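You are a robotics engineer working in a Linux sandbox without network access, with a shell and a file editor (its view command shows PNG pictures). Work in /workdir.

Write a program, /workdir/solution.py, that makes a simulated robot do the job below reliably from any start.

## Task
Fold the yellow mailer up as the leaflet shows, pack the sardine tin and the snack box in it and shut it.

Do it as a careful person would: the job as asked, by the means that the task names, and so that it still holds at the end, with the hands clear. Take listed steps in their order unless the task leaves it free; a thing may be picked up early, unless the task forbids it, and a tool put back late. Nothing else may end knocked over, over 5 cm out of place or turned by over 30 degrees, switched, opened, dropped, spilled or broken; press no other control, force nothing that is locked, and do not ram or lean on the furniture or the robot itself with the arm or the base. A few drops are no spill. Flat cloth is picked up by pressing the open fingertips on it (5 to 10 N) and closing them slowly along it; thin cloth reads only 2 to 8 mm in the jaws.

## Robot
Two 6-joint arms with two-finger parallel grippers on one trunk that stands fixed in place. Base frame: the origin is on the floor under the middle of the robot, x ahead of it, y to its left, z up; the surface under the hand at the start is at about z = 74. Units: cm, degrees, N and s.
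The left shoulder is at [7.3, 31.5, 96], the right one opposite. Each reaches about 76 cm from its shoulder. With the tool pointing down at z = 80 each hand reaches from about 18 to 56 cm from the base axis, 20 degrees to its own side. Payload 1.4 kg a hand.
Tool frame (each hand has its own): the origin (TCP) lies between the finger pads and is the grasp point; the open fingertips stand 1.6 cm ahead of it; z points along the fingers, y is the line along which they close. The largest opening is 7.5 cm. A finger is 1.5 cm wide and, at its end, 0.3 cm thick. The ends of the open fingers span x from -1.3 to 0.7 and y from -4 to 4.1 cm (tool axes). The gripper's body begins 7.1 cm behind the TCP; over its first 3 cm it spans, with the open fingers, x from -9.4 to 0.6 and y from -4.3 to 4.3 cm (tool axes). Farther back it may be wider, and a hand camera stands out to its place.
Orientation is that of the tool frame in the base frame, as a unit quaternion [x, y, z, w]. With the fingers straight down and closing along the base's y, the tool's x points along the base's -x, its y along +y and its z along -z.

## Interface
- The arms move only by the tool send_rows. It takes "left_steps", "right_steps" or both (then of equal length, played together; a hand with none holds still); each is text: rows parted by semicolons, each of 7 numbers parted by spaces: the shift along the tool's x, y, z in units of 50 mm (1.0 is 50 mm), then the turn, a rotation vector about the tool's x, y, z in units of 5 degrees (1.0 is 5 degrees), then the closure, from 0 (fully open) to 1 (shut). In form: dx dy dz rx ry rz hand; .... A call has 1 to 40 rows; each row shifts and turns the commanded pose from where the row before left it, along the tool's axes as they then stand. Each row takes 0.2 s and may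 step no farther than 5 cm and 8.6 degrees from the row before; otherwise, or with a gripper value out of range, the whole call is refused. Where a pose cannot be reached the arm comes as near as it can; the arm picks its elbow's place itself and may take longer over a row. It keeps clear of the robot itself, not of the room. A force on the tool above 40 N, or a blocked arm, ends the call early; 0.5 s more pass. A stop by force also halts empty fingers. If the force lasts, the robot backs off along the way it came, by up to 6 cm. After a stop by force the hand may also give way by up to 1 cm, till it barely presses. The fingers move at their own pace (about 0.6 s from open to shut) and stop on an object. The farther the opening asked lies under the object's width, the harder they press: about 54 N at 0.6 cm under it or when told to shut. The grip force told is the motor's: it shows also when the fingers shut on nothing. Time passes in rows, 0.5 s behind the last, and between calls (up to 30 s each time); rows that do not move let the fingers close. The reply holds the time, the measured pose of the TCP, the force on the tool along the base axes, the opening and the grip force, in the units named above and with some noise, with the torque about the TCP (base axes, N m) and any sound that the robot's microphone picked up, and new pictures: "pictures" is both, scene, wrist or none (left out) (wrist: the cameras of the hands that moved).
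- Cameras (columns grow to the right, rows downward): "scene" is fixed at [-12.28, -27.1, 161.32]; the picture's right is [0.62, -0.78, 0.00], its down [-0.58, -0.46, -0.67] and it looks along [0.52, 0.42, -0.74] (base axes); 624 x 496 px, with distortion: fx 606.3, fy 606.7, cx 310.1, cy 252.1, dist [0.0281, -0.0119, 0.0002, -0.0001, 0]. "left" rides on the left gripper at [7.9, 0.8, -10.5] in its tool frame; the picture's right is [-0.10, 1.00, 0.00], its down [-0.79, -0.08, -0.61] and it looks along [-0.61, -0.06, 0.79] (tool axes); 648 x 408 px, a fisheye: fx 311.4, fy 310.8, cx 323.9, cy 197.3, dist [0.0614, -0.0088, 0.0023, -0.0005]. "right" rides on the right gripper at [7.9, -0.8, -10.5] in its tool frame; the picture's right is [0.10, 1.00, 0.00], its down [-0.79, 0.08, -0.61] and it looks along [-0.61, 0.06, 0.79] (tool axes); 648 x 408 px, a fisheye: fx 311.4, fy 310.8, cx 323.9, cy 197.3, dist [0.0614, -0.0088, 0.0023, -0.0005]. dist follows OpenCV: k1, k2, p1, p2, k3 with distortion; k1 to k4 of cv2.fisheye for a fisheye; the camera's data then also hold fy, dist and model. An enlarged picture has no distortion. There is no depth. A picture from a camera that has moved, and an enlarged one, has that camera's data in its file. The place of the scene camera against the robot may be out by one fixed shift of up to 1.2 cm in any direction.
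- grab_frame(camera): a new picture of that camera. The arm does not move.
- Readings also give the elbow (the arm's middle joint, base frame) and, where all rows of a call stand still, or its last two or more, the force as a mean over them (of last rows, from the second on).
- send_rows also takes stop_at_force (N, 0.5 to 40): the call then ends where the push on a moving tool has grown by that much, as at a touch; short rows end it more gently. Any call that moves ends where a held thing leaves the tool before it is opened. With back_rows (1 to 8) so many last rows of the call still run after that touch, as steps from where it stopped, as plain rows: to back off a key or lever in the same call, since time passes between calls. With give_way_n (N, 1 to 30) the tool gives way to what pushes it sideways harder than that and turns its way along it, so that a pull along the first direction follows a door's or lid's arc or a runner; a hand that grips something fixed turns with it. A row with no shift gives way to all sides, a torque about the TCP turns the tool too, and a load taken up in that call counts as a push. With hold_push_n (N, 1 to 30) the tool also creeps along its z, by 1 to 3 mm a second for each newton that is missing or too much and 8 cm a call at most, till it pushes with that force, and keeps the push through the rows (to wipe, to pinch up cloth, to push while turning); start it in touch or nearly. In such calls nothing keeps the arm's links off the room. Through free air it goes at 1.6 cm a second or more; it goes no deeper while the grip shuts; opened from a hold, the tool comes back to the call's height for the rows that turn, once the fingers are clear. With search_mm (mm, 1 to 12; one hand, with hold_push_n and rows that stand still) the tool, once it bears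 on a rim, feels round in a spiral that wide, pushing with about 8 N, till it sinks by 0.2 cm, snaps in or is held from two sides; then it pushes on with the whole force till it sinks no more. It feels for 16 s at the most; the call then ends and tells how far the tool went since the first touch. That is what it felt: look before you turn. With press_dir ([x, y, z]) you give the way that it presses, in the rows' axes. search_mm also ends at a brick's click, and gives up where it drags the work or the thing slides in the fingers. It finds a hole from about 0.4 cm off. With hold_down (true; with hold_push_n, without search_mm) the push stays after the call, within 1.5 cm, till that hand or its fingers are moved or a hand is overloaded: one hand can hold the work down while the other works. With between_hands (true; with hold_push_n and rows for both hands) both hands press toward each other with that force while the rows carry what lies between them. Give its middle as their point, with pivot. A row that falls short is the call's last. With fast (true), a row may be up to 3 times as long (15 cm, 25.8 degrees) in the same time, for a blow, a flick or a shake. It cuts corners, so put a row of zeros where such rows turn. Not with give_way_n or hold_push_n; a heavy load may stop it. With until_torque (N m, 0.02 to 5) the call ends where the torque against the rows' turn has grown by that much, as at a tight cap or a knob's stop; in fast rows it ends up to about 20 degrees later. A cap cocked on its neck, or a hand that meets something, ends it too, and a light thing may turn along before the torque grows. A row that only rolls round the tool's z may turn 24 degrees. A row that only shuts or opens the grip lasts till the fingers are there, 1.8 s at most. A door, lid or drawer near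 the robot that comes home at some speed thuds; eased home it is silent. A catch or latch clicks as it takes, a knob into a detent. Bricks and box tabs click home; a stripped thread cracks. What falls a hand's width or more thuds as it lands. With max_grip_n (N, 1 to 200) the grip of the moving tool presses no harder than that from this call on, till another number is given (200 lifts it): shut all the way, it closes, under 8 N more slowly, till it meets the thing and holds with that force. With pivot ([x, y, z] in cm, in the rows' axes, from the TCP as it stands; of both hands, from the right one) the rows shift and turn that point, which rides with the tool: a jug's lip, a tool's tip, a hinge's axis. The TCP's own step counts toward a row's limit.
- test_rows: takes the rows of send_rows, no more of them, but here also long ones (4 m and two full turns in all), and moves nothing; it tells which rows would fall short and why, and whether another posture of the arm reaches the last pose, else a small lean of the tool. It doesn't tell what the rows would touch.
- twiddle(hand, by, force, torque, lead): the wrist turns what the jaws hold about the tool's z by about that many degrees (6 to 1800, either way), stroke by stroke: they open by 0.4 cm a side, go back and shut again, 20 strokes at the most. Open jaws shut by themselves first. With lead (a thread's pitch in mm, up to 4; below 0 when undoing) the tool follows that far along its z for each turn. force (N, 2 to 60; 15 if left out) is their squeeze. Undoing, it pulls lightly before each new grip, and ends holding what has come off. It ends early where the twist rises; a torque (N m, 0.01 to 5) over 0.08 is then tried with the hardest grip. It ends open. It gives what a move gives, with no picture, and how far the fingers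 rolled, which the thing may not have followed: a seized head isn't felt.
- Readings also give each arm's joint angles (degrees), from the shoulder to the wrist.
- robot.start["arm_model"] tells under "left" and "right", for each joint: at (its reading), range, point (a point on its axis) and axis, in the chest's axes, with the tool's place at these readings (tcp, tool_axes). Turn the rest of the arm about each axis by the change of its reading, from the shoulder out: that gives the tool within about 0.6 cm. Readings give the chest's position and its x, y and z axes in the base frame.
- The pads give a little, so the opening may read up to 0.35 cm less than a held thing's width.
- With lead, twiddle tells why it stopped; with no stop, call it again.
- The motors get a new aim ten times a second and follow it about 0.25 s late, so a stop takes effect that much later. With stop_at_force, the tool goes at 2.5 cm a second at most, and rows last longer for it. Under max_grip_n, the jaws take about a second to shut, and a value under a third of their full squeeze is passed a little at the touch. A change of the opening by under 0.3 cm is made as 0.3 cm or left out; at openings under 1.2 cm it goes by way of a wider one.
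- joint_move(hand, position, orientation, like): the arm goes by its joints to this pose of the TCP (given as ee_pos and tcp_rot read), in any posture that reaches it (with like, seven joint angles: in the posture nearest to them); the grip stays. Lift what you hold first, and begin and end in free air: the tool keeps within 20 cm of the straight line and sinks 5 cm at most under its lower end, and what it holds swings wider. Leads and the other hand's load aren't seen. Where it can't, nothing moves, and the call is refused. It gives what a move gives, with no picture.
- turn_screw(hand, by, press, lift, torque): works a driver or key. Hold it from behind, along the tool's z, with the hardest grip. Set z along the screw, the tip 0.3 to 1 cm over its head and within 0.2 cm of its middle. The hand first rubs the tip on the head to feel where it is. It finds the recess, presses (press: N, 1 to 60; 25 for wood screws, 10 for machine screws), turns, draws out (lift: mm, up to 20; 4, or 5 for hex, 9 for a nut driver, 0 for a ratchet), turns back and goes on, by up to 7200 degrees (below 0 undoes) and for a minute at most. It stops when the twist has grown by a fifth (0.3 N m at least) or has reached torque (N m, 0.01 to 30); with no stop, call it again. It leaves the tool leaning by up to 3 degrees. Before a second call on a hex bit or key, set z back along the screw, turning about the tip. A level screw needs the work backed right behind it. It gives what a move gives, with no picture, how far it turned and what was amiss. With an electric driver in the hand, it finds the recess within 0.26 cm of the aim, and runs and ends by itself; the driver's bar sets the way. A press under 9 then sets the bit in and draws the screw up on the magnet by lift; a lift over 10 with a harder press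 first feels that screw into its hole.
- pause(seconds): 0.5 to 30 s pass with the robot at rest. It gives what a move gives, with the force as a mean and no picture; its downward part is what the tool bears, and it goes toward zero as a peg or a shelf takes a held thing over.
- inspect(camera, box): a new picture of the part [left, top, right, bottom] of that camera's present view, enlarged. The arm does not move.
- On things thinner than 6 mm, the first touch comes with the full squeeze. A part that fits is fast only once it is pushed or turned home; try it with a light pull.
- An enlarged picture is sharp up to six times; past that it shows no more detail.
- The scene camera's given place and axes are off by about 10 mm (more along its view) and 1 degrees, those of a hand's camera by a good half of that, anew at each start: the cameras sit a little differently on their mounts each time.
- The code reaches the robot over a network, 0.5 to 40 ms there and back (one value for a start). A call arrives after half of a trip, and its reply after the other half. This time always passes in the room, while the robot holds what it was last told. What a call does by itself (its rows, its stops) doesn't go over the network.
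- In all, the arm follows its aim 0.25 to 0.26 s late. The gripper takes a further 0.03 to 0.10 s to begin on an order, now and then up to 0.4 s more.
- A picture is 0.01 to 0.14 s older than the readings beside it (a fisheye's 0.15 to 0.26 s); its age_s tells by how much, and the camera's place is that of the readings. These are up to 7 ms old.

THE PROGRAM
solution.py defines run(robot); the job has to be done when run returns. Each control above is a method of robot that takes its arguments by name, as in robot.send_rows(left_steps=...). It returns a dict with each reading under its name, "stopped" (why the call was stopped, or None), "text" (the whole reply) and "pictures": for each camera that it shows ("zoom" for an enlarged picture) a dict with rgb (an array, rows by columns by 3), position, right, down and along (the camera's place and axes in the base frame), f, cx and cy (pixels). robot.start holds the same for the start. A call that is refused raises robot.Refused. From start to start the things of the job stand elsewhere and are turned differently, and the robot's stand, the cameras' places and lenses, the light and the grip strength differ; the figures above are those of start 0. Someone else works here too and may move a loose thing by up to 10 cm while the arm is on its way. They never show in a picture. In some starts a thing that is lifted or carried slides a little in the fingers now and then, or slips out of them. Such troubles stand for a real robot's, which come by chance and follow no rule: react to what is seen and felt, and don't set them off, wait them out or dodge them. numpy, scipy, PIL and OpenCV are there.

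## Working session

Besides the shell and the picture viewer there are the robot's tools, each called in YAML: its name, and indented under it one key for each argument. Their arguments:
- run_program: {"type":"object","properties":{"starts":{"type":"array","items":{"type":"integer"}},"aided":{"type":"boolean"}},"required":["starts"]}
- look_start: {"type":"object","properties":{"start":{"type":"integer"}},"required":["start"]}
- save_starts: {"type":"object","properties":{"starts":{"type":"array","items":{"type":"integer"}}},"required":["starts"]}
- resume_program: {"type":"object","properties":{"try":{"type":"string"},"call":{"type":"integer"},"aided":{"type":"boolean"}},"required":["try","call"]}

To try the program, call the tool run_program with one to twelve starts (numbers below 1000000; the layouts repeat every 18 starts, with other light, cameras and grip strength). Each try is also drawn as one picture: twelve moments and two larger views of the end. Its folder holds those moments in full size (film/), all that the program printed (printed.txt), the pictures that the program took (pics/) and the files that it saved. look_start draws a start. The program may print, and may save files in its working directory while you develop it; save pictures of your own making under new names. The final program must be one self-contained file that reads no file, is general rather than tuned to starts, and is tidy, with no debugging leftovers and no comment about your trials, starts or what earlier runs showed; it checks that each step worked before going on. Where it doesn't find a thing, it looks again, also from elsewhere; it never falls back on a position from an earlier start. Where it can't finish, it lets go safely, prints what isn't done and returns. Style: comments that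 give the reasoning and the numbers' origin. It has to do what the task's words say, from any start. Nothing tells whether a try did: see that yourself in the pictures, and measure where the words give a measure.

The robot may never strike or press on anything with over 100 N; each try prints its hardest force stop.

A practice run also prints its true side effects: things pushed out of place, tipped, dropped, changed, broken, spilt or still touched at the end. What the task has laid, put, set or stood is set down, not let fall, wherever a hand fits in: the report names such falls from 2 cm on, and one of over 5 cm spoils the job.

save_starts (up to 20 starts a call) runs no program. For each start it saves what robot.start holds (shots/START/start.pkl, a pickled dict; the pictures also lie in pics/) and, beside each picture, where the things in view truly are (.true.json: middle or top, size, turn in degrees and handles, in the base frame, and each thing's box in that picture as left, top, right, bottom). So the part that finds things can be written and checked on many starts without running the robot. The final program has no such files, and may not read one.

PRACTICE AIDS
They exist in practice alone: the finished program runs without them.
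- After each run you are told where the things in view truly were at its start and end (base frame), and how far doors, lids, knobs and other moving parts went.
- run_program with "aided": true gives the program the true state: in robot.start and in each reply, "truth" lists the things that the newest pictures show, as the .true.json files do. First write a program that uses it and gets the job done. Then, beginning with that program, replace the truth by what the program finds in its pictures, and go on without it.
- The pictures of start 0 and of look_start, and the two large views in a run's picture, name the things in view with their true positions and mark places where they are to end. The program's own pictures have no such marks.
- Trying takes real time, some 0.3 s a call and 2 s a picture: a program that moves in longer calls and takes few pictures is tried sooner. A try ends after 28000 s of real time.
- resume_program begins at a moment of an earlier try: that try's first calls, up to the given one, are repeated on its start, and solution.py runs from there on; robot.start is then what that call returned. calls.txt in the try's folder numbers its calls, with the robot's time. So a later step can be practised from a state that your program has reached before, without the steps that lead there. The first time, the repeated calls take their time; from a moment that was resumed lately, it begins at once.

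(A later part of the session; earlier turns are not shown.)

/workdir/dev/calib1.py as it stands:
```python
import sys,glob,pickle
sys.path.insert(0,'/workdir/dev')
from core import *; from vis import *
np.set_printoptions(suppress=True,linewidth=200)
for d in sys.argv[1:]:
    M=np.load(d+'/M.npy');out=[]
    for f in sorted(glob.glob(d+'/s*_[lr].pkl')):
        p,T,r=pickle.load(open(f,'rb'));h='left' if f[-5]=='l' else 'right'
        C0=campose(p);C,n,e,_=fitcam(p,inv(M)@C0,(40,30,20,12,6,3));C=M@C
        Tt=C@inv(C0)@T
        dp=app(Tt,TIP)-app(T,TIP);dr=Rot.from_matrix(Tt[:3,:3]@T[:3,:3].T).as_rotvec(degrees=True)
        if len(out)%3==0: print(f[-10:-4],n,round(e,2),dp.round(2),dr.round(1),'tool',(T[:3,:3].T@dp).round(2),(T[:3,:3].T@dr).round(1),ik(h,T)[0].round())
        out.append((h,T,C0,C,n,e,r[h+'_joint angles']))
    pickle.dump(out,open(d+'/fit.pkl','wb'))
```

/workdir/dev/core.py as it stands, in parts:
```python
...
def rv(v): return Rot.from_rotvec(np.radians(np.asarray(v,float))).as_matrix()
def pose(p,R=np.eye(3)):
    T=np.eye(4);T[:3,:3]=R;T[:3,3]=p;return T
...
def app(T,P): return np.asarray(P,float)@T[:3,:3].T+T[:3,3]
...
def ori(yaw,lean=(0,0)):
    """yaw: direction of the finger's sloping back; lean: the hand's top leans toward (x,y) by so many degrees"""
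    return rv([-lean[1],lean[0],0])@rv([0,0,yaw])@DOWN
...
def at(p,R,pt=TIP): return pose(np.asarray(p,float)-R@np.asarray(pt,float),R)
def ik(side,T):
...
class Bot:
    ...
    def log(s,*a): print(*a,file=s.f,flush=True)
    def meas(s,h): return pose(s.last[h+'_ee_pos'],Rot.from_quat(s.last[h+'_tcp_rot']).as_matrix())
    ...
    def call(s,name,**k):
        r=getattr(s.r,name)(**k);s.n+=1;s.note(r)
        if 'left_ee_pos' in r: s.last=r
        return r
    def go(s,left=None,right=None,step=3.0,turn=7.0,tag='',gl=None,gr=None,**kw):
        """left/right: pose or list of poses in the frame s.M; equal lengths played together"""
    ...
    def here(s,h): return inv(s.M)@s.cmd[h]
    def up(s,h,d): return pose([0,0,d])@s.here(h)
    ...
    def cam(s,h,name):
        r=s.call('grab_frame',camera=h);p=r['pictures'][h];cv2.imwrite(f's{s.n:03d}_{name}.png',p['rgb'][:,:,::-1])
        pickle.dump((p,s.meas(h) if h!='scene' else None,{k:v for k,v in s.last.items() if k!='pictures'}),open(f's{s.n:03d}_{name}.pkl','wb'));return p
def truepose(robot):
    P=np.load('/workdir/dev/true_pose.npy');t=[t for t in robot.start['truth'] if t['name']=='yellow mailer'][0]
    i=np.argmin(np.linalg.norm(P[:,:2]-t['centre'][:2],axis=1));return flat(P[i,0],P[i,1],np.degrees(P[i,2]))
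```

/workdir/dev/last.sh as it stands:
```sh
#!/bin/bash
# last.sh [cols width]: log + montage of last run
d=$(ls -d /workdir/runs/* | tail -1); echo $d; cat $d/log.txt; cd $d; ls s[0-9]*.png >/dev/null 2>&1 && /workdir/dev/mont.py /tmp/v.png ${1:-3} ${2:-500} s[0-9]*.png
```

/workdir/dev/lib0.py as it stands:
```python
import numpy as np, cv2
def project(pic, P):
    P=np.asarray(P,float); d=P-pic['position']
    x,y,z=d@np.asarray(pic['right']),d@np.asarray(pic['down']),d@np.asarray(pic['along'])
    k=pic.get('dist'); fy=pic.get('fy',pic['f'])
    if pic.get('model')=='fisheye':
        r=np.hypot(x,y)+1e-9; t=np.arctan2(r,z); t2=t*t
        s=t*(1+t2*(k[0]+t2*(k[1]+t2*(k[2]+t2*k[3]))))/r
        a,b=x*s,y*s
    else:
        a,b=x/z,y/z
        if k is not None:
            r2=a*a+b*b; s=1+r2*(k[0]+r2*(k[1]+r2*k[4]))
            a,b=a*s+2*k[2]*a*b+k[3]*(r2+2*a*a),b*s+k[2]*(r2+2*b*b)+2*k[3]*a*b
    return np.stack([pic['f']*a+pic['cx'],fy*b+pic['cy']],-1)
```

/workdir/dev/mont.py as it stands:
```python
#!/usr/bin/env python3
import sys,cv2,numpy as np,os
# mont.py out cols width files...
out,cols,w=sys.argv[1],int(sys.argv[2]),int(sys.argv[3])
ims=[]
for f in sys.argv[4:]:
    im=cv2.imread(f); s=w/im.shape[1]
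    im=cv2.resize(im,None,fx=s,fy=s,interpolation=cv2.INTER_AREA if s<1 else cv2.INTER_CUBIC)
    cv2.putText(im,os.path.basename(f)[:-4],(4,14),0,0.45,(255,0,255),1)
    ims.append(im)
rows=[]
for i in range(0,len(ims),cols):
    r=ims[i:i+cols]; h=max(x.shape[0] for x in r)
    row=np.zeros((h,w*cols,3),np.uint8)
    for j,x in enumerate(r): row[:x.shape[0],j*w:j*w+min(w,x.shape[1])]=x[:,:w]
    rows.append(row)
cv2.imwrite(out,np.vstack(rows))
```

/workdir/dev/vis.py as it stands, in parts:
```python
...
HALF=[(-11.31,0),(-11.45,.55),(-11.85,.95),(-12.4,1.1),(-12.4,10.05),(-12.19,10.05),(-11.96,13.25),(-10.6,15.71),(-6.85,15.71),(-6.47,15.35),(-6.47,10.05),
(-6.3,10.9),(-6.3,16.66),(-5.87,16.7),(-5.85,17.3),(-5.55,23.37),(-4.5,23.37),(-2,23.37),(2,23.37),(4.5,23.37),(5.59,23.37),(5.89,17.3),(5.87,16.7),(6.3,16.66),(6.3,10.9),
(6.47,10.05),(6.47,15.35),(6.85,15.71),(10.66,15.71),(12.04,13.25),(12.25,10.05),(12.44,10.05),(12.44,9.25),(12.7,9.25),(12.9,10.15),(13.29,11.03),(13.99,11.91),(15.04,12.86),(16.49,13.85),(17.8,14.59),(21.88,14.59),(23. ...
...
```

```bash
/workdir/dev/last.sh 3 640
```

```text
/workdir/runs/008_start9
side (array([ -5.67130154,  -1.31355294, 106.60253338, 100.47951215,
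        31.23170702, 137.04088246]), np.float64(-19.040882460964525))
  LIMIT left  [ -6.  -1. 107. 100.  31. 137.] -19
#1  t2 L(31.73,24.98,97.81) F(3,-1,1) o0.0 |  M=[36.1, 10.3, 74.1],-12,t0  left hand out of reach, approached as far as the arm can: row 4 (row 4: joint 4 at its end (1 is at the shoulder); short by 0.7 cm and 6.0 degrees)
front (array([ -5.97738315,   8.44961411, 101.22162446,  96.26383166,
        31.09823219,  46.72186708]), np.float64(-8.263831658546636))
  LIMIT left  [ -6.   8. 101.  96.  31.  47.] -8
#3  t2 L(31.64,25.14,97.68) F(1,-1,-0) o0.0 |  M=[36.1, 10.3, 74.1],-12,t0  left hand out of reach, approached as far as the arm can: row 1 (row 1: joint 4 at its end (1 is at the shoulder); short by 2.3 cm and 7.0 degrees)
frontopen (array([ -5.97738315,   8.44961411, 101.22162446,  96.26383166,
        31.09823219,  46.72186708]), np.float64(-8.263831658546636))
  LIMIT left  [ -6.   8. 101.  96.  31.  47.] -8
#5  t4 L(31.54,25.48,97.61) F(1,-1,-0) o7.5 |  M=[36.1, 10.3, 74.1],-12,t0  left hand out of reach, approached as far as the arm can: row 1 (row 1: joint 4 at its end (1 is at the shoulder); short by 2.2 cm and 7.0 degrees)
```

View /tmp/v.png

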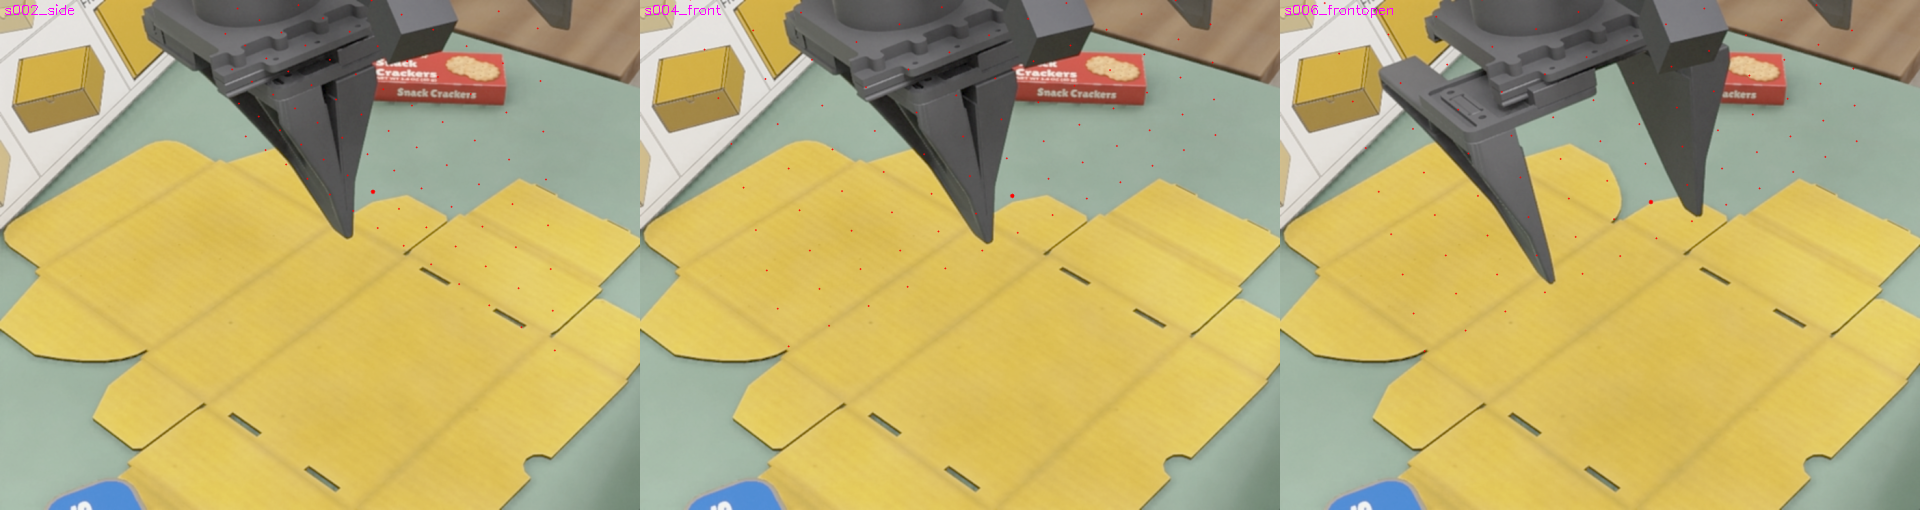

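```bash
cd /workdir; cat > dev/exp.py <<'E'
from core import *
def run(robot):
    b=Bot(robot);p=robot.start['pictures']['scene'];c=np.array(p['position']);al=np.array(p['along'])
    P=c+al*58
    zs=[rv(al*a)@np.array(p['down']) for a in range(0,360,10)]
    F=lambda z,k:[np.c_[np.cross(al,z),al,z],np.c_[-al,np.cross(z,-al),z]][k]
    z=max(zs,key=lambda z:min(ik('left',at(P,F(z,k),[-1,0,-4]))[1] for k in(0,1)))
    for name,R,g in(('front',F(z,1),1),('frontopen',F(z,1),0),('side',F(z,0),1)):
        T=at(P,R,[-1,0,-4]);b.log(name,ik('left',T))
        b.call('joint_move',hand='left',position=list(T[:3,3]),orientation=list(Rot.from_matrix(R).as_quat()));b.cmd['left']=b.meas('left')
        b.go(gl=g)
        r=b.call('inspect',camera='scene',box=[162,110,462,390])['pictures']['zoom']
        T=b.meas('left');pickle.dump((r,T),open(name+'.pkl','wb'))
        A,Z=np.meshgrid(np.arange(-13,11,1/30),np.arange(-18,4,1/30))
        u=project(r,app(T,np.stack([A,0*A,Z] if name=='side' else [0*A,A,Z],-1))).astype(np.float32)
        im=cv2.remap((255*(r['rgb'][:,:,::-1]/255.)**.6).astype(np.uint8),u[...,0],u[...,1],cv2.INTER_CUBIC)
        for a in range(-12,11,1):
            for zz in range(-18,4,1): cv2.circle(im,((a+13)*30,(zz+18)*30),3 if a==zz==0 else 1,(0,0,255),-1)
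        cv2.imwrite(f's{b.n:03d}_{name}.png',im)
E
```

```text
(no output)
```

run_program:
  starts: [2]

```text
start 2: the program crashed; ended at 0 s after 1 calls; force stops 0; side effects: none; picture: runs/009_start2/film.png
truly, at the start (base frame, cm): yellow mailer middle [28.4, -6.4, 74.1], turned -75.0 degrees; sardine tin middle [53.8, 22.5, 75.0], turned 56.0 degrees; yellow mailer inside top [28.8, -6.3, 74.3], turned -75.0 degrees; snack box middle [46.4, -26.1, 75.0], turned 81.0 degrees; saltine stack middle [45.2, 43.2, 78.3], turned -83.0 degrees; tomato paste can middle [45.2, 52.0, 78.3], turned -83.0 degrees; salsa jar middle [54.0, 43.2, 78.0], turned -97.0 degrees; drying sachet pack middle [49.2, -56.0, 79.2], turned -83.0 degrees; saltine stack middle [54.0, 52.0, 78.3], turned -97.0 degrees; yellow mailer right inner wall middle [33.5, -26.2, 74.1], turned to 0.0 degrees (shut 90.0, open 0.0); yellow mailer right wall top middle [32.7, -22.9, 74.1], turned to 0.0 degrees (shut 90.0, open 0.0); yellow mailer right front ear middle [22.7, -21.1, 74.1], turned to -0.0 degrees (shut 90.0, open 0.0); yellow mailer right outer wall middle [31.8, -19.5, 74.1], turned to 0.0 degrees (shut 90.0, open 0.0); yellow mailer left inner wall middle [23.3, 13.3, 74.1], turned to 0.0 degrees (shut 90.0, open 0.0); bag clip pack middle [57.2, -53.5, 79.2], turned -86.0 degrees; tomato paste can middle [62.8, 43.2, 78.3], turned -97.0 degrees
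truly, at the end (base frame, cm): yellow mailer middle [28.4, -6.4, 74.1], turned -75.0 degrees; sardine tin middle [53.8, 22.5, 75.0], turned 56.0 degrees; yellow mailer inside top [28.8, -6.3, 74.3], turned -75.0 degrees; snack box middle [46.4, -26.1, 75.0], turned 81.0 degrees; saltine stack middle [45.2, 43.2, 78.3], turned -83.0 degrees; tomato paste can middle [45.2, 52.0, 78.3], turned -83.0 degrees; salsa jar middle [54.0, 43.2, 78.0], turned -97.0 degrees; drying sachet pack middle [49.2, -56.0, 79.2], turned -83.0 degrees; saltine stack middle [54.0, 52.0, 78.3], turned -97.0 degrees; yellow mailer right inner wall middle [33.5, -26.2, 74.1], turned to 0.0 degrees (shut 90.0, open 0.0); yellow mailer right wall top middle [32.7, -22.9, 74.1], turned to 0.0 degrees (shut 90.0, open 0.0); yellow mailer right front ear middle [22.7, -21.1, 74.1], turned to -0.0 degrees (shut 90.0, open 0.0); yellow mailer right outer wall middle [31.8, -19.5, 74.1], turned to 0.0 degrees (shut 90.0, open 0.0); yellow mailer left inner wall middle [23.3, 13.3, 74.1], turned to 0.0 degrees (shut 90.0, open 0.0); bag clip pack middle [57.2, -53.5, 79.2], turned -86.0 degrees; tomato paste can middle [62.8, 43.2, 78.3], turned -97.0 degrees
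truly, parts that move: yellow mailer right inner wall turns from 90 (shut) to 0 (open) degrees: 0 at the start, 0 to 0 on the way, 0 at the end; yellow mailer right wall top turns from 90 (shut) to 0 (open) degrees: 0 at the start, 0 to 0 on the way, 0 at the end; yellow mailer right front ear turns from 90 (shut) to 0 (open) degrees: -0 at the start, -0 to -0 on the way, -0 at the end; yellow mailer right outer wall turns from 90 (shut) to 0 (open) degrees: 0 at the start, 0 to 0 on the way, 0 at the end; yellow mailer left inner wall turns from 90 (shut) to 0 (open) degrees: 0 at the start, 0 to 0 on the way, 0 at the end
Traceback (most recent call last):
  File "solution.py", line 4, in run
    import exp; importlib.reload(exp); exp.run(robot)
                                       ~~~~~~~^^^^^^^
  File "/workdir/dev/exp.py", line 10, in run
    b.call('joint_move',hand='left',position=list(T[:3,3]),orientation=list(Rot.from_matrix(R).as_quat()));b.cmd['left']=b.meas('left')
    ~~~~~~^^^^^^^^^^^^^^^^^^^^^^^^^^^^^^^^^^^^^^^^^^^^^^^^^^^^^^^^^^^^^^^^^^^^^^^^^^^^^^^^^^^^^^^^^^^^^^^^
  File "/workdir/dev/core.py", line 52, in call
    r=getattr(s.r,name)(**k);s.n+=1;s.note(r)
Refused: it found no way there; nothing moved
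```

```bash
/workdir/dev/last.sh 3 640
```

```text
/workdir/runs/009_start2
front (array([ -72.36604448,   20.16411573,  105.86707088, -104.11786328,
         81.48086004, -118.84075908]), np.float64(-16.117863279623208))
```

View /tmp/v.png

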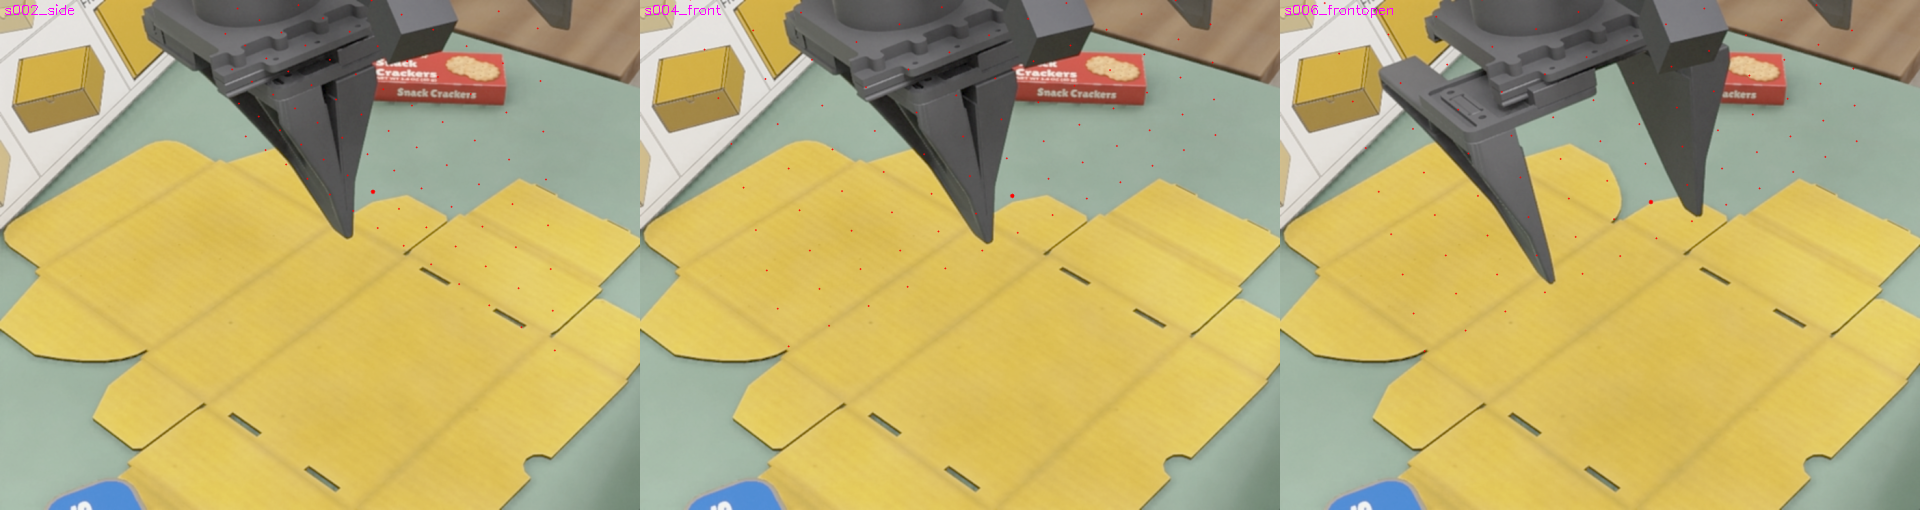

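```bash
cd /workdir; sed -i 's#^d=\$(ls -d /workdir/runs/\* | tail -1);#rm -f /tmp/v.png; d=$(ls -d /workdir/runs/* | tail -1);#' dev/last.sh; cat > dev/exp.py <<'E'
from core import *
def plan(p,h,k):
    c=np.array(p['position']);rng=np.random.default_rng(0);best=None
    for i in range(6000):
        P=np.array([rng.uniform(28,50),rng.uniform(-30,30),rng.uniform(92,115)]);u=project(p,P)
        if not(130<u[0]<500 and 130<u[1]<370): continue
        al=(P-c)/np.linalg.norm(P-c);z=np.cross(al,rng.normal(size=3));z/=np.linalg.norm(z);s=rng.choice([-1,1])
        R=[np.c_[np.cross(s*al,z),s*al,z],np.c_[-al,np.cross(z,-al),z]][k];T=at(P,R,[-1,0,-4]);m=min(ik(h,T)[1],15)+5*-z[2]
        if best is None or m>best[0]: best=(m,T,u,np.linalg.norm(P-c))
    return best
def run(robot):
    b=Bot(robot);p=robot.start['pictures']['scene'];h='right'
    for name,k,g in(('front',1,1),('frontopen',1,0),('side',0,1)):
        m,T,u,d=plan(p,h,k);b.log(name,m,T[:3,3],u,d)
        b.call('joint_move',hand=h,position=list(T[:3,3]),orientation=list(Rot.from_matrix(T[:3,:3]).as_quat()));b.cmd[h]=b.meas(h)
        b.go(gr=g);w=14*600/d
        r=b.call('inspect',camera='scene',box=[int(v) for v in(u[0]-w,u[1]-w,u[0]+w,u[1]+w)])['pictures']['zoom']
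        T=b.meas(h);pickle.dump((r,T),open(name+'.pkl','wb'))
        A,Z=np.meshgrid(np.arange(-13,11,1/30),np.arange(-18,4,1/30))
        u=project(r,app(T,np.stack([A,0*A,Z] if name=='side' else [0*A,A,Z],-1))).astype(np.float32)
        im=cv2.remap((255*(r['rgb'][:,:,::-1]/255.)**.6).astype(np.uint8),u[...,0],u[...,1],cv2.INTER_CUBIC)
        for a in range(-12,11,1):
            for zz in range(-18,4,1): cv2.circle(im,((a+13)*30,(zz+18)*30),3 if a==zz==0 else 1,(0,0,255),-1)
        cv2.imwrite(f's{b.n:03d}_{name}.png',im)
E
cd dev; python3 -c "
from exp import *
for s in (1,9,17,13):
    p=pickle.load(open(f'../shots/{s}/start.pkl','rb'))['pictures']['scene']
    for k in (0,1):
        m,T,u,d=plan(p,'right',k);print(s,k,round(m),T[:3,3].round(),T[:3,2].round(1),round(d))
"
```

```text
1 0 20 [32. -9. 96.] [ 0.   0.4 -0.9] 97
1 1 20 [ 34. -20.  94.] [ 0.1  0.4 -0.9] 108
9 0 19 [32. -1. 90.] [-0.3  0.4 -0.9] 84
9 1 19 [33.  1. 90.] [-0.3  0.4 -0.9] 84
17 0 19 [36.  6. 90.] [-0.   0.6 -0.8] 82
17 1 14 [ 40.  25. 108.] [1.  0.1 0.3] 59
13 0 20 [31.  1. 99.] [-0.   0.4 -0.9] 117
13 1 20 [ 30. -23.  89.] [-0.1  0.4 -0.9] 144
```

run_program:
  starts: [17]
  aided: true

```text
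start 17: the program crashed; ended at 1 s after 1 calls; force stops 0; side effects: none; picture: runs/010_start17/film.png
truly, at the start (base frame, cm): yellow mailer middle [42.3, -5.6, 74.1], turned -123.0 degrees; sardine tin middle [36.1, 34.5, 75.0], turned 97.0 degrees; yellow mailer inside top [42.6, -5.8, 74.3], turned -123.0 degrees; snack box middle [49.1, -30.4, 75.2], turned -89.0 degrees; yellow mailer left front ear middle [41.4, 10.1, 74.1], turned to -0.0 degrees (shut 90.0, open 0.0); yellow mailer front wall middle [34.5, -0.6, 74.1], turned to 0.0 degrees (shut 90.0, open 0.0); yellow mailer left outer wall middle [49.6, 5.8, 74.1], turned to 0.0 degrees (shut 90.0, open 0.0); yellow mailer left wall top middle [51.4, 8.7, 74.1], turned to 0.0 degrees (shut 90.0, open 0.0); yellow mailer left inner wall middle [53.3, 11.6, 74.1], turned to 0.0 degrees (shut 90.0, open 0.0); drying sachet pack middle [54.2, -51.0, 79.2], turned -83.0 degrees; crossbar middle [50.2, -70.0, 75.2], turned -90.0 degrees; yellow mailer left back ear middle [56.9, 0.2, 74.1], turned to 0.0 degrees (shut 90.0, open 0.0); yellow mailer right front ear middle [27.7, -11.4, 74.1], turned to -0.0 degrees (shut 90.0, open 0.0); bag clip pack middle [62.2, -48.5, 79.2], turned -86.0 degrees; yellow mailer back wall middle [50.1, -10.6, 74.1], turned to 0.0 degrees (shut 90.0, open 0.0); yellow mailer right inner wall middle [31.3, -22.8, 74.1], turned to 0.0 degrees (shut 90.0, open 0.0)
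truly, at the end (base frame, cm): yellow mailer middle [42.3, -5.6, 74.1], turned -123.0 degrees; sardine tin middle [36.1, 34.5, 75.0], turned 97.0 degrees; yellow mailer inside top [42.6, -5.8, 74.3], turned -123.0 degrees; snack box middle [49.1, -30.4, 75.2], turned -89.0 degrees; yellow mailer left front ear middle [41.4, 10.1, 74.1], turned to -0.0 degrees (shut 90.0, open 0.0); yellow mailer front wall middle [34.5, -0.6, 74.1], turned to 0.0 degrees (shut 90.0, open 0.0); yellow mailer left outer wall middle [49.6, 5.8, 74.1], turned to 0.0 degrees (shut 90.0, open 0.0); yellow mailer left wall top middle [51.4, 8.7, 74.1], turned to 0.0 degrees (shut 90.0, open 0.0); yellow mailer left inner wall middle [53.3, 11.6, 74.1], turned to 0.0 degrees (shut 90.0, open 0.0); drying sachet pack middle [54.2, -51.0, 79.2], turned -83.0 degrees; crossbar middle [50.2, -70.0, 75.2], turned -90.0 degrees; yellow mailer left back ear middle [56.9, 0.2, 74.1], turned to 0.0 degrees (shut 90.0, open 0.0); yellow mailer right front ear middle [27.7, -11.4, 74.1], turned to -0.0 degrees (shut 90.0, open 0.0); bag clip pack middle [62.2, -48.5, 79.2], turned -86.0 degrees; yellow mailer back wall middle [50.1, -10.6, 74.1], turned to 0.0 degrees (shut 90.0, open 0.0); yellow mailer right inner wall middle [31.3, -22.8, 74.1], turned to 0.0 degrees (shut 90.0, open 0.0)
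truly, parts that move: yellow mailer left front ear turns from 90 (shut) to 0 (open) degrees: -0 at the start, -0 to -0 on the way, -0 at the end; yellow mailer front wall turns from 90 (shut) to 0 (open) degrees: 0 at the start, 0 to 0 on the way, 0 at the end; yellow mailer left outer wall turns from 90 (shut) to 0 (open) degrees: 0 at the start, 0 to 0 on the way, 0 at the end; yellow mailer left wall top turns from 90 (shut) to 0 (open) degrees: 0 at the start, 0 to 0 on the way, 0 at the end; yellow mailer left inner wall turns from 90 (shut) to 0 (open) degrees: 0 at the start, 0 to 0 on the way, 0 at the end; yellow mailer left back ear turns from 90 (shut) to 0 (open) degrees: 0 at the start, 0 to 0 on the way, 0 at the end; yellow mailer right front ear turns from 90 (shut) to 0 (open) degrees: -0 at the start, -0 to -0 on the way, -0 at the end; yellow mailer back wall turns from 90 (shut) to 0 (open) degrees: 0 at the start, 0 to 0 on the way, 0 at the end
Traceback (most recent call last):
  File "solution.py", line 4, in run
    import exp; importlib.reload(exp); exp.run(robot)
                                       ~~~~~~~^^^^^^^
  File "/workdir/dev/exp.py", line 15, in run
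    b.call('joint_move',hand=h,position=list(T[:3,3]),orientation=list(Rot.from_matrix(T[:3,:3]).as_quat()));b.cmd[h]=b.meas(h)
    ~~~~~~^^^^^^^^^^^^^^^^^^^^^^^^^^^^^^^^^^^^^^^^^^^^^^^^^^^^^^^^^^^^^^^^^^^^^^^^^^^^^^^^^^^^^^^^^^^^^^^^^^
  File "/workdir/dev/core.py", line 52, in call
    r=getattr(s.r,name)(**k);s.n+=1;s.note(r)
Refused: it found no way there; nothing moved
```

```bash
/workdir/dev/last.sh 3 640
```

```text
/workdir/runs/010_start17
front 13.744281740773829 [ 40.21504729  25.08210096 107.50696112] [313.97791675 144.03299953] 58.861007532109554
```

View /tmp/v.png

```text
The path /tmp/v.png does not exist. Please provide a valid path.
```

```bash
cd /workdir; cat > solution.py <<'E'
import sys,importlib,traceback
sys.path.insert(0,'/workdir/dev')
def run(robot):
    import exp; importlib.reload(exp)
    try: exp.run(robot)
    except Exception: open('log.txt','a').write(traceback.format_exc()[-900:])
E
python3 - <<'E'
s=open('dev/exp.py').read()
s=s.replace("h='right'\n","h='right';b.go(left=at([0,55,98],ori(100)),step=4.5)\n")
open('dev/exp.py','w').write(s)
E
```

```text
(no output)
```

run_program:
  starts: [9]
  aided: true

```text
start 9: the program ran to its end; ended at 12 s after 10 calls; force stops 0; side effects: none; picture: runs/011_start9/film.png
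truly, at the start (base frame, cm): yellow mailer middle [36.1, 10.3, 74.1], turned -102.0 degrees; sardine tin middle [41.4, 32.3, 75.3], turned -33.0 degrees; yellow mailer inside top [36.5, 10.2, 74.3], turned -102.0 degrees; snack box middle [48.3, -22.7, 75.0], turned -152.0 degrees; yellow mailer right inner wall middle [31.9, -9.7, 74.1], turned to 0.0 degrees (shut 90.0, open 0.0); yellow mailer right wall top middle [32.6, -6.3, 74.1], turned to 0.0 degrees (shut 90.0, open 0.0); yellow mailer right outer wall middle [33.3, -2.9, 74.1], turned to 0.0 degrees (shut 90.0, open 0.0); yellow mailer right back ear middle [42.5, -4.0, 74.1], turned to 0.0 degrees (shut 90.0, open 0.0); yellow mailer right front ear middle [24.5, -0.3, 74.1], turned to -0.0 degrees (shut 90.0, open 0.0); yellow mailer left front ear middle [29.8, 24.7, 74.2], turned to -0.0 degrees (shut 90.0, open 0.0); yellow mailer left outer wall middle [38.9, 23.5, 74.2], turned to 0.0 degrees (shut 90.0, open 0.0); yellow mailer left wall top middle [39.6, 26.9, 74.1], turned to -0.0 degrees (shut 90.0, open 0.0); yellow mailer left inner wall middle [40.3, 30.3, 74.1], turned to 0.0 degrees (shut 90.0, open 0.0); yellow mailer front wall middle [27.0, 12.2, 74.1], turned to 0.0 degrees (shut 90.0, open 0.0); yellow mailer right lid wing middle [51.9, -4.8, 74.1], turned to 0.0 degrees (shut 90.0, open 0.0); yellow mailer left back ear middle [47.7, 20.9, 74.1], turned to 0.0 degrees (shut 90.0, open 0.0)
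truly, at the end (base frame, cm): yellow mailer middle [36.1, 10.3, 74.1], turned -102.0 degrees; sardine tin middle [41.4, 32.3, 75.3], turned -33.0 degrees; yellow mailer inside top [36.5, 10.2, 74.3], turned -102.0 degrees; snack box middle [48.3, -22.7, 75.0], turned -152.0 degrees; yellow mailer right outer wall middle [33.3, -2.9, 74.1], turned to 0.0 degrees (shut 90.0, open 0.0); yellow mailer right wall top middle [32.6, -6.3, 74.1], turned to 0.0 degrees (shut 90.0, open 0.0); yellow mailer right inner wall middle [31.9, -9.7, 74.1], turned to 0.0 degrees (shut 90.0, open 0.0); yellow mailer right front ear middle [24.5, -0.3, 74.1], turned to -0.0 degrees (shut 90.0, open 0.0); yellow mailer right back ear middle [42.5, -4.0, 74.1], turned to 0.0 degrees (shut 90.0, open 0.0); yellow mailer front wall middle [27.0, 12.2, 74.1], turned to 0.0 degrees (shut 90.0, open 0.0); yellow mailer back wall middle [45.2, 8.4, 74.1], turned to 0.0 degrees (shut 90.0, open 0.0); yellow mailer right lid wing middle [51.9, -4.8, 74.1], turned to 0.0 degrees (shut 90.0, open 0.0); yellow mailer lid middle [54.2, 6.5, 74.1], turned to -0.0 degrees (shut 90.0, open 0.0); yellow mailer left outer wall middle [38.9, 23.5, 74.2], turned to 0.0 degrees (shut 90.0, open 0.0); yellow mailer left front ear middle [29.8, 24.7, 74.2], turned to -0.0 degrees (shut 90.0, open 0.0); yellow mailer left back ear middle [47.7, 20.9, 74.1], turned to 0.0 degrees (shut 90.0, open 0.0)
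truly, parts that move: yellow mailer right inner wall turns from 90 (shut) to 0 (open) degrees: 0 at the start, 0 to 0 on the way, 0 at the end; yellow mailer right wall top turns from 90 (shut) to 0 (open) degrees: 0 at the start, 0 to 0 on the way, 0 at the end; yellow mailer right outer wall turns from 90 (shut) to 0 (open) degrees: 0 at the start, 0 to 0 on the way, 0 at the end; yellow mailer right back ear turns from 90 (shut) to 0 (open) degrees: 0 at the start, 0 to 0 on the way, 0 at the end; yellow mailer right front ear turns from 90 (shut) to 0 (open) degrees: -0 at the start, -0 to -0 on the way, -0 at the end; yellow mailer left front ear turns from 90 (shut) to 0 (open) degrees: -0 at the start, -0 to -0 on the way, -0 at the end; yellow mailer left outer wall turns from 90 (shut) to 0 (open) degrees: 0 at the start, 0 to 0 on the way, 0 at the end; yellow mailer left wall top turns from 90 (shut) to 0 (open) degrees: -0 at the start, -0 to -0 on the way, -0 at the end
```

```bash
/workdir/dev/last.sh 3 640
```

```text
/workdir/runs/011_start9
#1  t4 L(0.07,54.85,97.95) F(1,-3,-3) o7.5 |  M=[36.1, 10.3, 74.1],-12,t0 
front 19.285696906081995 [33.02360477  0.63684976 89.89476281] [418.18453936 144.88408711] 84.12325989647
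#3  t6 R(32.65,1.17,88.56) F(1,1,0) o0.0 |  M=[36.1, 10.3, 74.1],-12,t0 
frontopen 19.285696906081995 [33.02360477  0.63684976 89.89476281] [418.18453936 144.88408711] 84.12325989647
#6  t9 R(32.54,1.09,88.51) F(-1,-0,0) o7.49 |  M=[36.1, 10.3, 74.1],-12,t0 
side 19.285696906081995 [32.40118265 -0.57984465 89.53110715] [418.18453936 144.88408711] 84.12325989647
#9  t12 R(32.15,0.05,88.26) F(-1,-0,-0) o0.0 |  M=[36.1, 10.3, 74.1],-12,t0 
```

View /tmp/v.png

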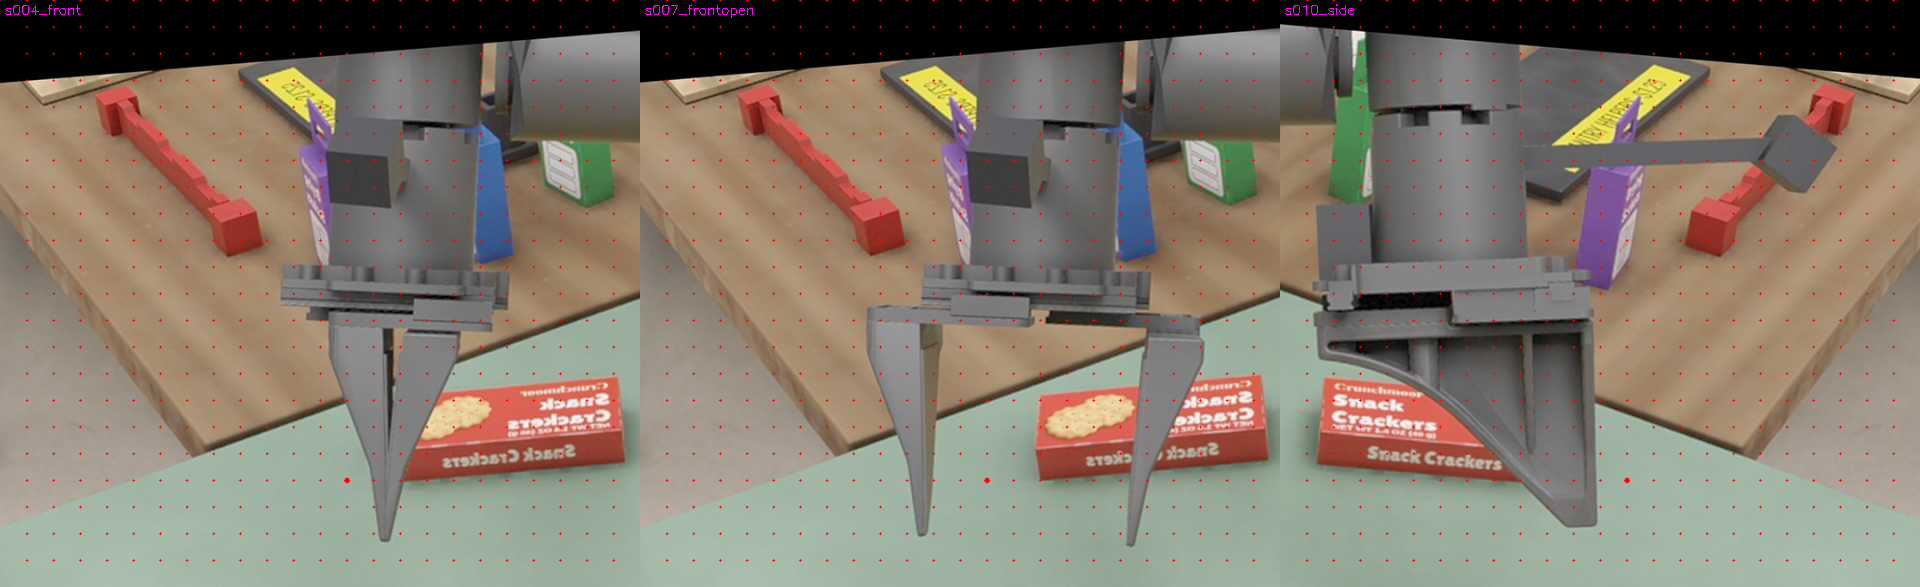

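```bash
cd /workdir
cat > dev/exp.py <<'E'
from core import *
def run(robot):
    b=Bot(robot);b.M=truepose(robot);np.save('M.npy',b.M)
    rng=np.random.default_rng(2)
    for h,sg in(('left',1),('right',-1)):
        home=b.here(h);k=0
        while k<30:
            R=ori(-sg*45+rng.uniform(-100,100),rng.uniform(-28,28,2));T=at([rng.uniform(-12,12),rng.uniform(-16,16),rng.uniform(3,12)],R)
            if ik(h,b.M@T)[1]<8 or app(b.M@T,[0,0,-16])[0]>52 or app(b.M@T,[8,0,-10.5])[0]<24 or (app(T,[8,0,-10.5])[:2]-T[:2,3])@T[:2,3]<-30: continue
            if k and abs(ik(h,b.M@T)[0][5]-ik(h,b.cmd[h])[0][5])>110: continue
            T0=b.here(h);T0=pose([0,0,12-T0[2,3]])@T0
            b.go(**{h:[T0,pose([0,0,12-T[2,3]])@T,T,T,T,T]},step=4.5,turn=8.5,**{'g'+h[0]:k%2});b.cam(h,h[0]);k+=1
        b.go(**{h:[b.up(h,6),home]},step=4.5)
E
```

```text
(no output)
```

run_program:
  starts: [15,1]
  aided: true

```text
start 15: the program ran to its end; ended at 200 s after 122 calls; force stops 0; side effects: none; picture: runs/012_start15/film.png
truly, at the start (base frame, cm): yellow mailer middle [41.2, 0.2, 74.1], turned -81.0 degrees; sardine tin middle [54.1, 31.5, 75.0], turned -29.0 degrees; yellow mailer inside top [41.6, 0.2, 74.3], turned -81.0 degrees; snack box middle [59.5, -28.3, 75.0], turned 142.0 degrees; saltine stack middle [50.2, 48.2, 78.3], turned -83.0 degrees; tomato paste can middle [50.2, 57.0, 78.3], turned -83.0 degrees; saltine stack middle [59.0, 57.0, 78.3], turned -97.0 degrees; salsa jar middle [59.0, 48.2, 78.0], turned -97.0 degrees; drying sachet pack middle [54.2, -51.0, 79.2], turned -83.0 degrees; storage caddy middle [56.2, 74.5, 77.0], turned -90.0 degrees; yellow mailer left inner wall middle [38.1, 20.4, 74.1], turned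 to 0.0 degrees (shut 90.0, open 0.0); tomato paste can middle [67.8, 48.2, 78.3], turned -97.0 degrees; salsa jar middle [67.8, 57.0, 78.0], turned -83.0 degrees; yellow mailer right inner wall middle [44.4, -20.0, 74.1], turned to 0.0 degrees (shut 90.0, open 0.0); yellow mailer left wall top middle [38.6, 17.0, 74.1], turned to 0.0 degrees (shut 90.0, open 0.0); yellow mailer right front ear middle [34.1, -13.8, 74.1], turned to -0.0 degrees (shut 90.0, open 0.0)
truly, at the end (base frame, cm): yellow mailer middle [41.2, 0.2, 74.1], turned -81.0 degrees; sardine tin middle [54.1, 31.5, 75.0], turned -29.0 degrees; yellow mailer inside top [41.6, 0.2, 74.3], turned -81.0 degrees; snack box middle [59.5, -28.3, 75.0], turned 142.0 degrees; saltine stack middle [50.2, 48.2, 78.3], turned -83.0 degrees; tomato paste can middle [50.2, 57.0, 78.3], turned -83.0 degrees; saltine stack middle [59.0, 57.0, 78.3], turned -97.0 degrees; salsa jar middle [59.0, 48.2, 78.0], turned -97.0 degrees; drying sachet pack middle [54.2, -51.0, 79.2], turned -83.0 degrees; storage caddy middle [56.2, 74.5, 77.0], turned -90.0 degrees; tomato paste can middle [67.8, 48.2, 78.3], turned -97.0 degrees; yellow mailer left inner wall middle [38.1, 20.4, 74.1], turned to 0.0 degrees (shut 90.0, open 0.0); salsa jar middle [67.8, 57.0, 78.0], turned -83.0 degrees; yellow mailer right inner wall middle [44.4, -20.0, 74.1], turned to 0.0 degrees (shut 90.0, open 0.0); yellow mailer left wall top middle [38.6, 17.0, 74.1], turned to 0.0 degrees (shut 90.0, open 0.0); yellow mailer right front ear middle [34.1, -13.8, 74.1], turned to -0.0 degrees (shut 90.0, open 0.0)
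truly, parts that move: yellow mailer left inner wall turns from 90 (shut) to 0 (open) degrees: 0 at the start, 0 to 0 on the way, 0 at the end; yellow mailer right inner wall turns from 90 (shut) to 0 (open) degrees: 0 at the start, 0 to 0 on the way, 0 at the end; yellow mailer left wall top turns from 90 (shut) to 0 (open) degrees: 0 at the start, 0 to 0 on the way, 0 at the end; yellow mailer right front ear turns from 90 (shut) to 0 (open) degrees: -0 at the start, -0 to -0 on the way, -0 at the end; yellow mailer front wall turns from 90 (shut) to 0 (open) degrees: 0 at the start, 0 to 0 on the way, 0 at the end; yellow mailer left front ear turns from 90 (shut) to 0 (open) degrees: -0 at the start, -0 to -0 on the way, -0 at the end; yellow mailer left outer wall turns from 90 (shut) to 0 (open) degrees: 0 at the start, 0 to 0 on the way, 0 at the end; yellow mailer back wall turns from 90 (shut) to 0 (open) degrees: -0 at the start, -0 to -0 on the way, -0 at the end

start 1: the program ran to its end; ended at 203 s after 122 calls; force stops 0; side effects: none; picture: runs/012_start1/film.png
truly, at the start (base frame, cm): yellow mailer middle [32.8, -5.6, 74.1], turned -96.0 degrees; sardine tin middle [54.8, 18.3, 75.0], turned -156.0 degrees; yellow mailer inside top [33.2, -5.7, 74.3], turned -96.0 degrees; snack box middle [62.7, -32.1, 75.0], turned -28.0 degrees; saltine stack middle [45.2, 43.2, 78.3], turned -83.0 degrees; tomato paste can middle [45.2, 52.0, 78.3], turned -83.0 degrees; salsa jar middle [54.0, 43.2, 78.0], turned -97.0 degrees; saltine stack middle [54.0, 52.0, 78.3], turned -97.0 degrees; drying sachet pack middle [49.2, -56.0, 79.2], turned -83.0 degrees; yellow mailer right inner wall middle [30.5, -25.9, 74.1], turned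 to 0.0 degrees (shut 90.0, open 0.0); yellow mailer right wall top middle [30.9, -22.5, 74.1], turned to 0.0 degrees (shut 90.0, open 0.0); yellow mailer left inner wall middle [35.1, 14.7, 74.1], turned to 0.0 degrees (shut 90.0, open 0.0); tomato paste can middle [62.8, 43.2, 78.3], turned -97.0 degrees; bag clip pack middle [57.2, -53.5, 79.2], turned -86.0 degrees; yellow mailer left wall top middle [34.7, 11.3, 74.1], turned to 0.0 degrees (shut 90.0, open 0.0); yellow mailer right outer wall middle [31.3, -19.0, 74.1], turned to 0.0 degrees (shut 90.0, open 0.0)
truly, at the end (base frame, cm): yellow mailer middle [32.8, -5.6, 74.1], turned -96.0 degrees; sardine tin middle [54.8, 18.3, 75.0], turned -156.0 degrees; yellow mailer inside top [33.2, -5.7, 74.3], turned -96.0 degrees; snack box middle [62.7, -32.1, 75.0], turned -28.0 degrees; saltine stack middle [45.2, 43.2, 78.3], turned -83.0 degrees; tomato paste can middle [45.2, 52.0, 78.3], turned -83.0 degrees; salsa jar middle [54.0, 43.2, 78.0], turned -97.0 degrees; saltine stack middle [54.0, 52.0, 78.3], turned -97.0 degrees; drying sachet pack middle [49.2, -56.0, 79.2], turned -83.0 degrees; yellow mailer right inner wall middle [30.5, -25.9, 74.1], turned to 0.0 degrees (shut 90.0, open 0.0); yellow mailer right wall top middle [30.9, -22.5, 74.1], turned to 0.0 degrees (shut 90.0, open 0.0); yellow mailer left inner wall middle [35.1, 14.7, 74.1], turned to 0.0 degrees (shut 90.0, open 0.0); tomato paste can middle [62.8, 43.2, 78.3], turned -97.0 degrees; bag clip pack middle [57.2, -53.5, 79.2], turned -86.0 degrees; yellow mailer right outer wall middle [31.3, -19.0, 74.1], turned to 0.0 degrees (shut 90.0, open 0.0); yellow mailer left wall top middle [34.7, 11.3, 74.1], turned to 0.0 degrees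 (shut 90.0, open 0.0)
truly, parts that move: yellow mailer right inner wall turns from 90 (shut) to 0 (open) degrees: 0 at the start, 0 to 0 on the way, 0 at the end; yellow mailer right wall top turns from 90 (shut) to 0 (open) degrees: 0 at the start, 0 to 0 on the way, 0 at the end; yellow mailer left inner wall turns from 90 (shut) to 0 (open) degrees: 0 at the start, 0 to 0 on the way, 0 at the end; yellow mailer left wall top turns from 90 (shut) to 0 (open) degrees: 0 at the start, 0 to 0 on the way, 0 at the end; yellow mailer right outer wall turns from 90 (shut) to 0 (open) degrees: 0 at the start, 0 to 0 on the way, 0 at the end; yellow mailer back wall turns from 90 (shut) to 0 (open) degrees: -0 at the start, -0 to -0 on the way, -0 at the end; yellow mailer left outer wall turns from 90 (shut) to 0 (open) degrees: 0 at the start, 0 to 0 on the way, 0 at the end; yellow mailer left back ear turns from 90 (shut) to 0 (open) degrees: 0 at the start, 0 to 0 on the way, 0 at the end
```

```bash
cd /workdir; python3 dev/calib1.py runs/012* >/dev/null; python3 dev/calib2.py runs/012* | grep -E ' [013] rms'
```

```text
left 30 0 rms [0.09 0.09 0.13 0.04 0.03 0.03] off [ 0.8 -0.   1.1 -1.2 -1.5 -0.6] mnt [-0.13  0.87 -0.13 -0.11  0.46 -0.35]
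left 30 1 rms [0.06 0.07 0.1  0.05 0.03 0.03] off [ 0.9 -2.   1.1 -0.9 -1.7 -0.7] mnt [-0.07  0.7   0.17  0.09  0.42 -0.3 ] [-0.    0.15  0.04  0.98  1.48  0.79]
left 30 3 rms [0.05 0.05 0.03 0.02 0.02 0.02] off [ 0.8 -0.3  0.4 -0.7 -2.1 -0.8] mnt [-0.02  0.72  0.07 -0.02  0.38 -0.48] [-0.    0.09  0.03  0.83  1.04  1.38] [ 1.77  0.2  -0.3   0.07 -2.07 -0.05]
right 29 0 rms [0.1  0.1  0.11 0.06 0.04 0.03] off [ 1.1 -0.2  0.9 -1.8 -2.6  1.6] mnt [-0.12 -0.14  0.82 -0.06 -0.68  1.2 ]
right 29 1 rms [0.09 0.07 0.07 0.07 0.04 0.03] off [ 1.  -1.8  0.6 -1.4 -2.6  1.7] mnt [-0.13 -0.31  1.09  0.1  -0.61  1.21] [ 0.    0.14  0.08  0.96  1.63 -2.81]
right 29 3 rms [0.05 0.04 0.02 0.02 0.02 0.02] off [ 0.1  0.2  0.1 -1.  -2.2  1.3] mnt [-0.2  -0.32  0.98 -0.16 -0.46  1.25] [-0.    0.11  0.05  0.83  1.8   0.39] [ 2.3   0.82 -0.24  0.6  -3.05  0.77]
left 30 0 rms [0.14 0.24 0.13 0.04 0.05 0.03] off [ 1.2  1.3 -1.2  2.  -0.8  1.1] mnt [ 0.05 -0.07 -0.31  0.26 -0.14  1.4 ]
left 30 1 rms [0.07 0.22 0.12 0.07 0.03 0.03] off [ 1.1  1.8 -1.6  2.2 -0.7  1.2] mnt [ 0.04 -0.13 -0.26  0.1  -0.06  1.34] [ 0.   -0.05  0.03  1.06 -2.07 -1.87]
left 30 3 rms [0.05 0.06 0.03 0.02 0.02 0.02] off [ 0.6 -0.1  0.4  2.  -1.3  0.7] mnt [ 0.03 -0.18 -0.21  0.14  0.12  1.  ] [0.   0.08 0.07 0.82 1.78 0.37] [ 2.79  0.19 -0.46  0.1  -2.05 -0.49]
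right 29 0 rms [0.2  0.18 0.12 0.04 0.05 0.03] off [ 0.4  1.3 -1.6  1.6 -2.6 -1.9] mnt [ 0.02  0.59  0.68  0.08  1.25 -1.28]
right 29 1 rms [0.15 0.17 0.1  0.05 0.06 0.02] off [ 0.4  2.5 -2.6  1.8 -2.4 -2. ] mnt [ 0.07  0.57  0.64 -0.11  1.04 -1.32] [-0.   -0.1   0.14  1.14 -1.63 -2.65]
right 29 3 rms [0.04 0.06 0.03 0.02 0.02 0.02] off [-0.2  0.6 -0.1  1.9 -2.  -1.7] mnt [-0.04  0.48  0.63 -0.34  1.28 -1.45] [-0.    0.08  0.14  0.77  1.41  0.7 ] [ 3.62  1.33 -0.47  0.76 -3.3   1.03]
```

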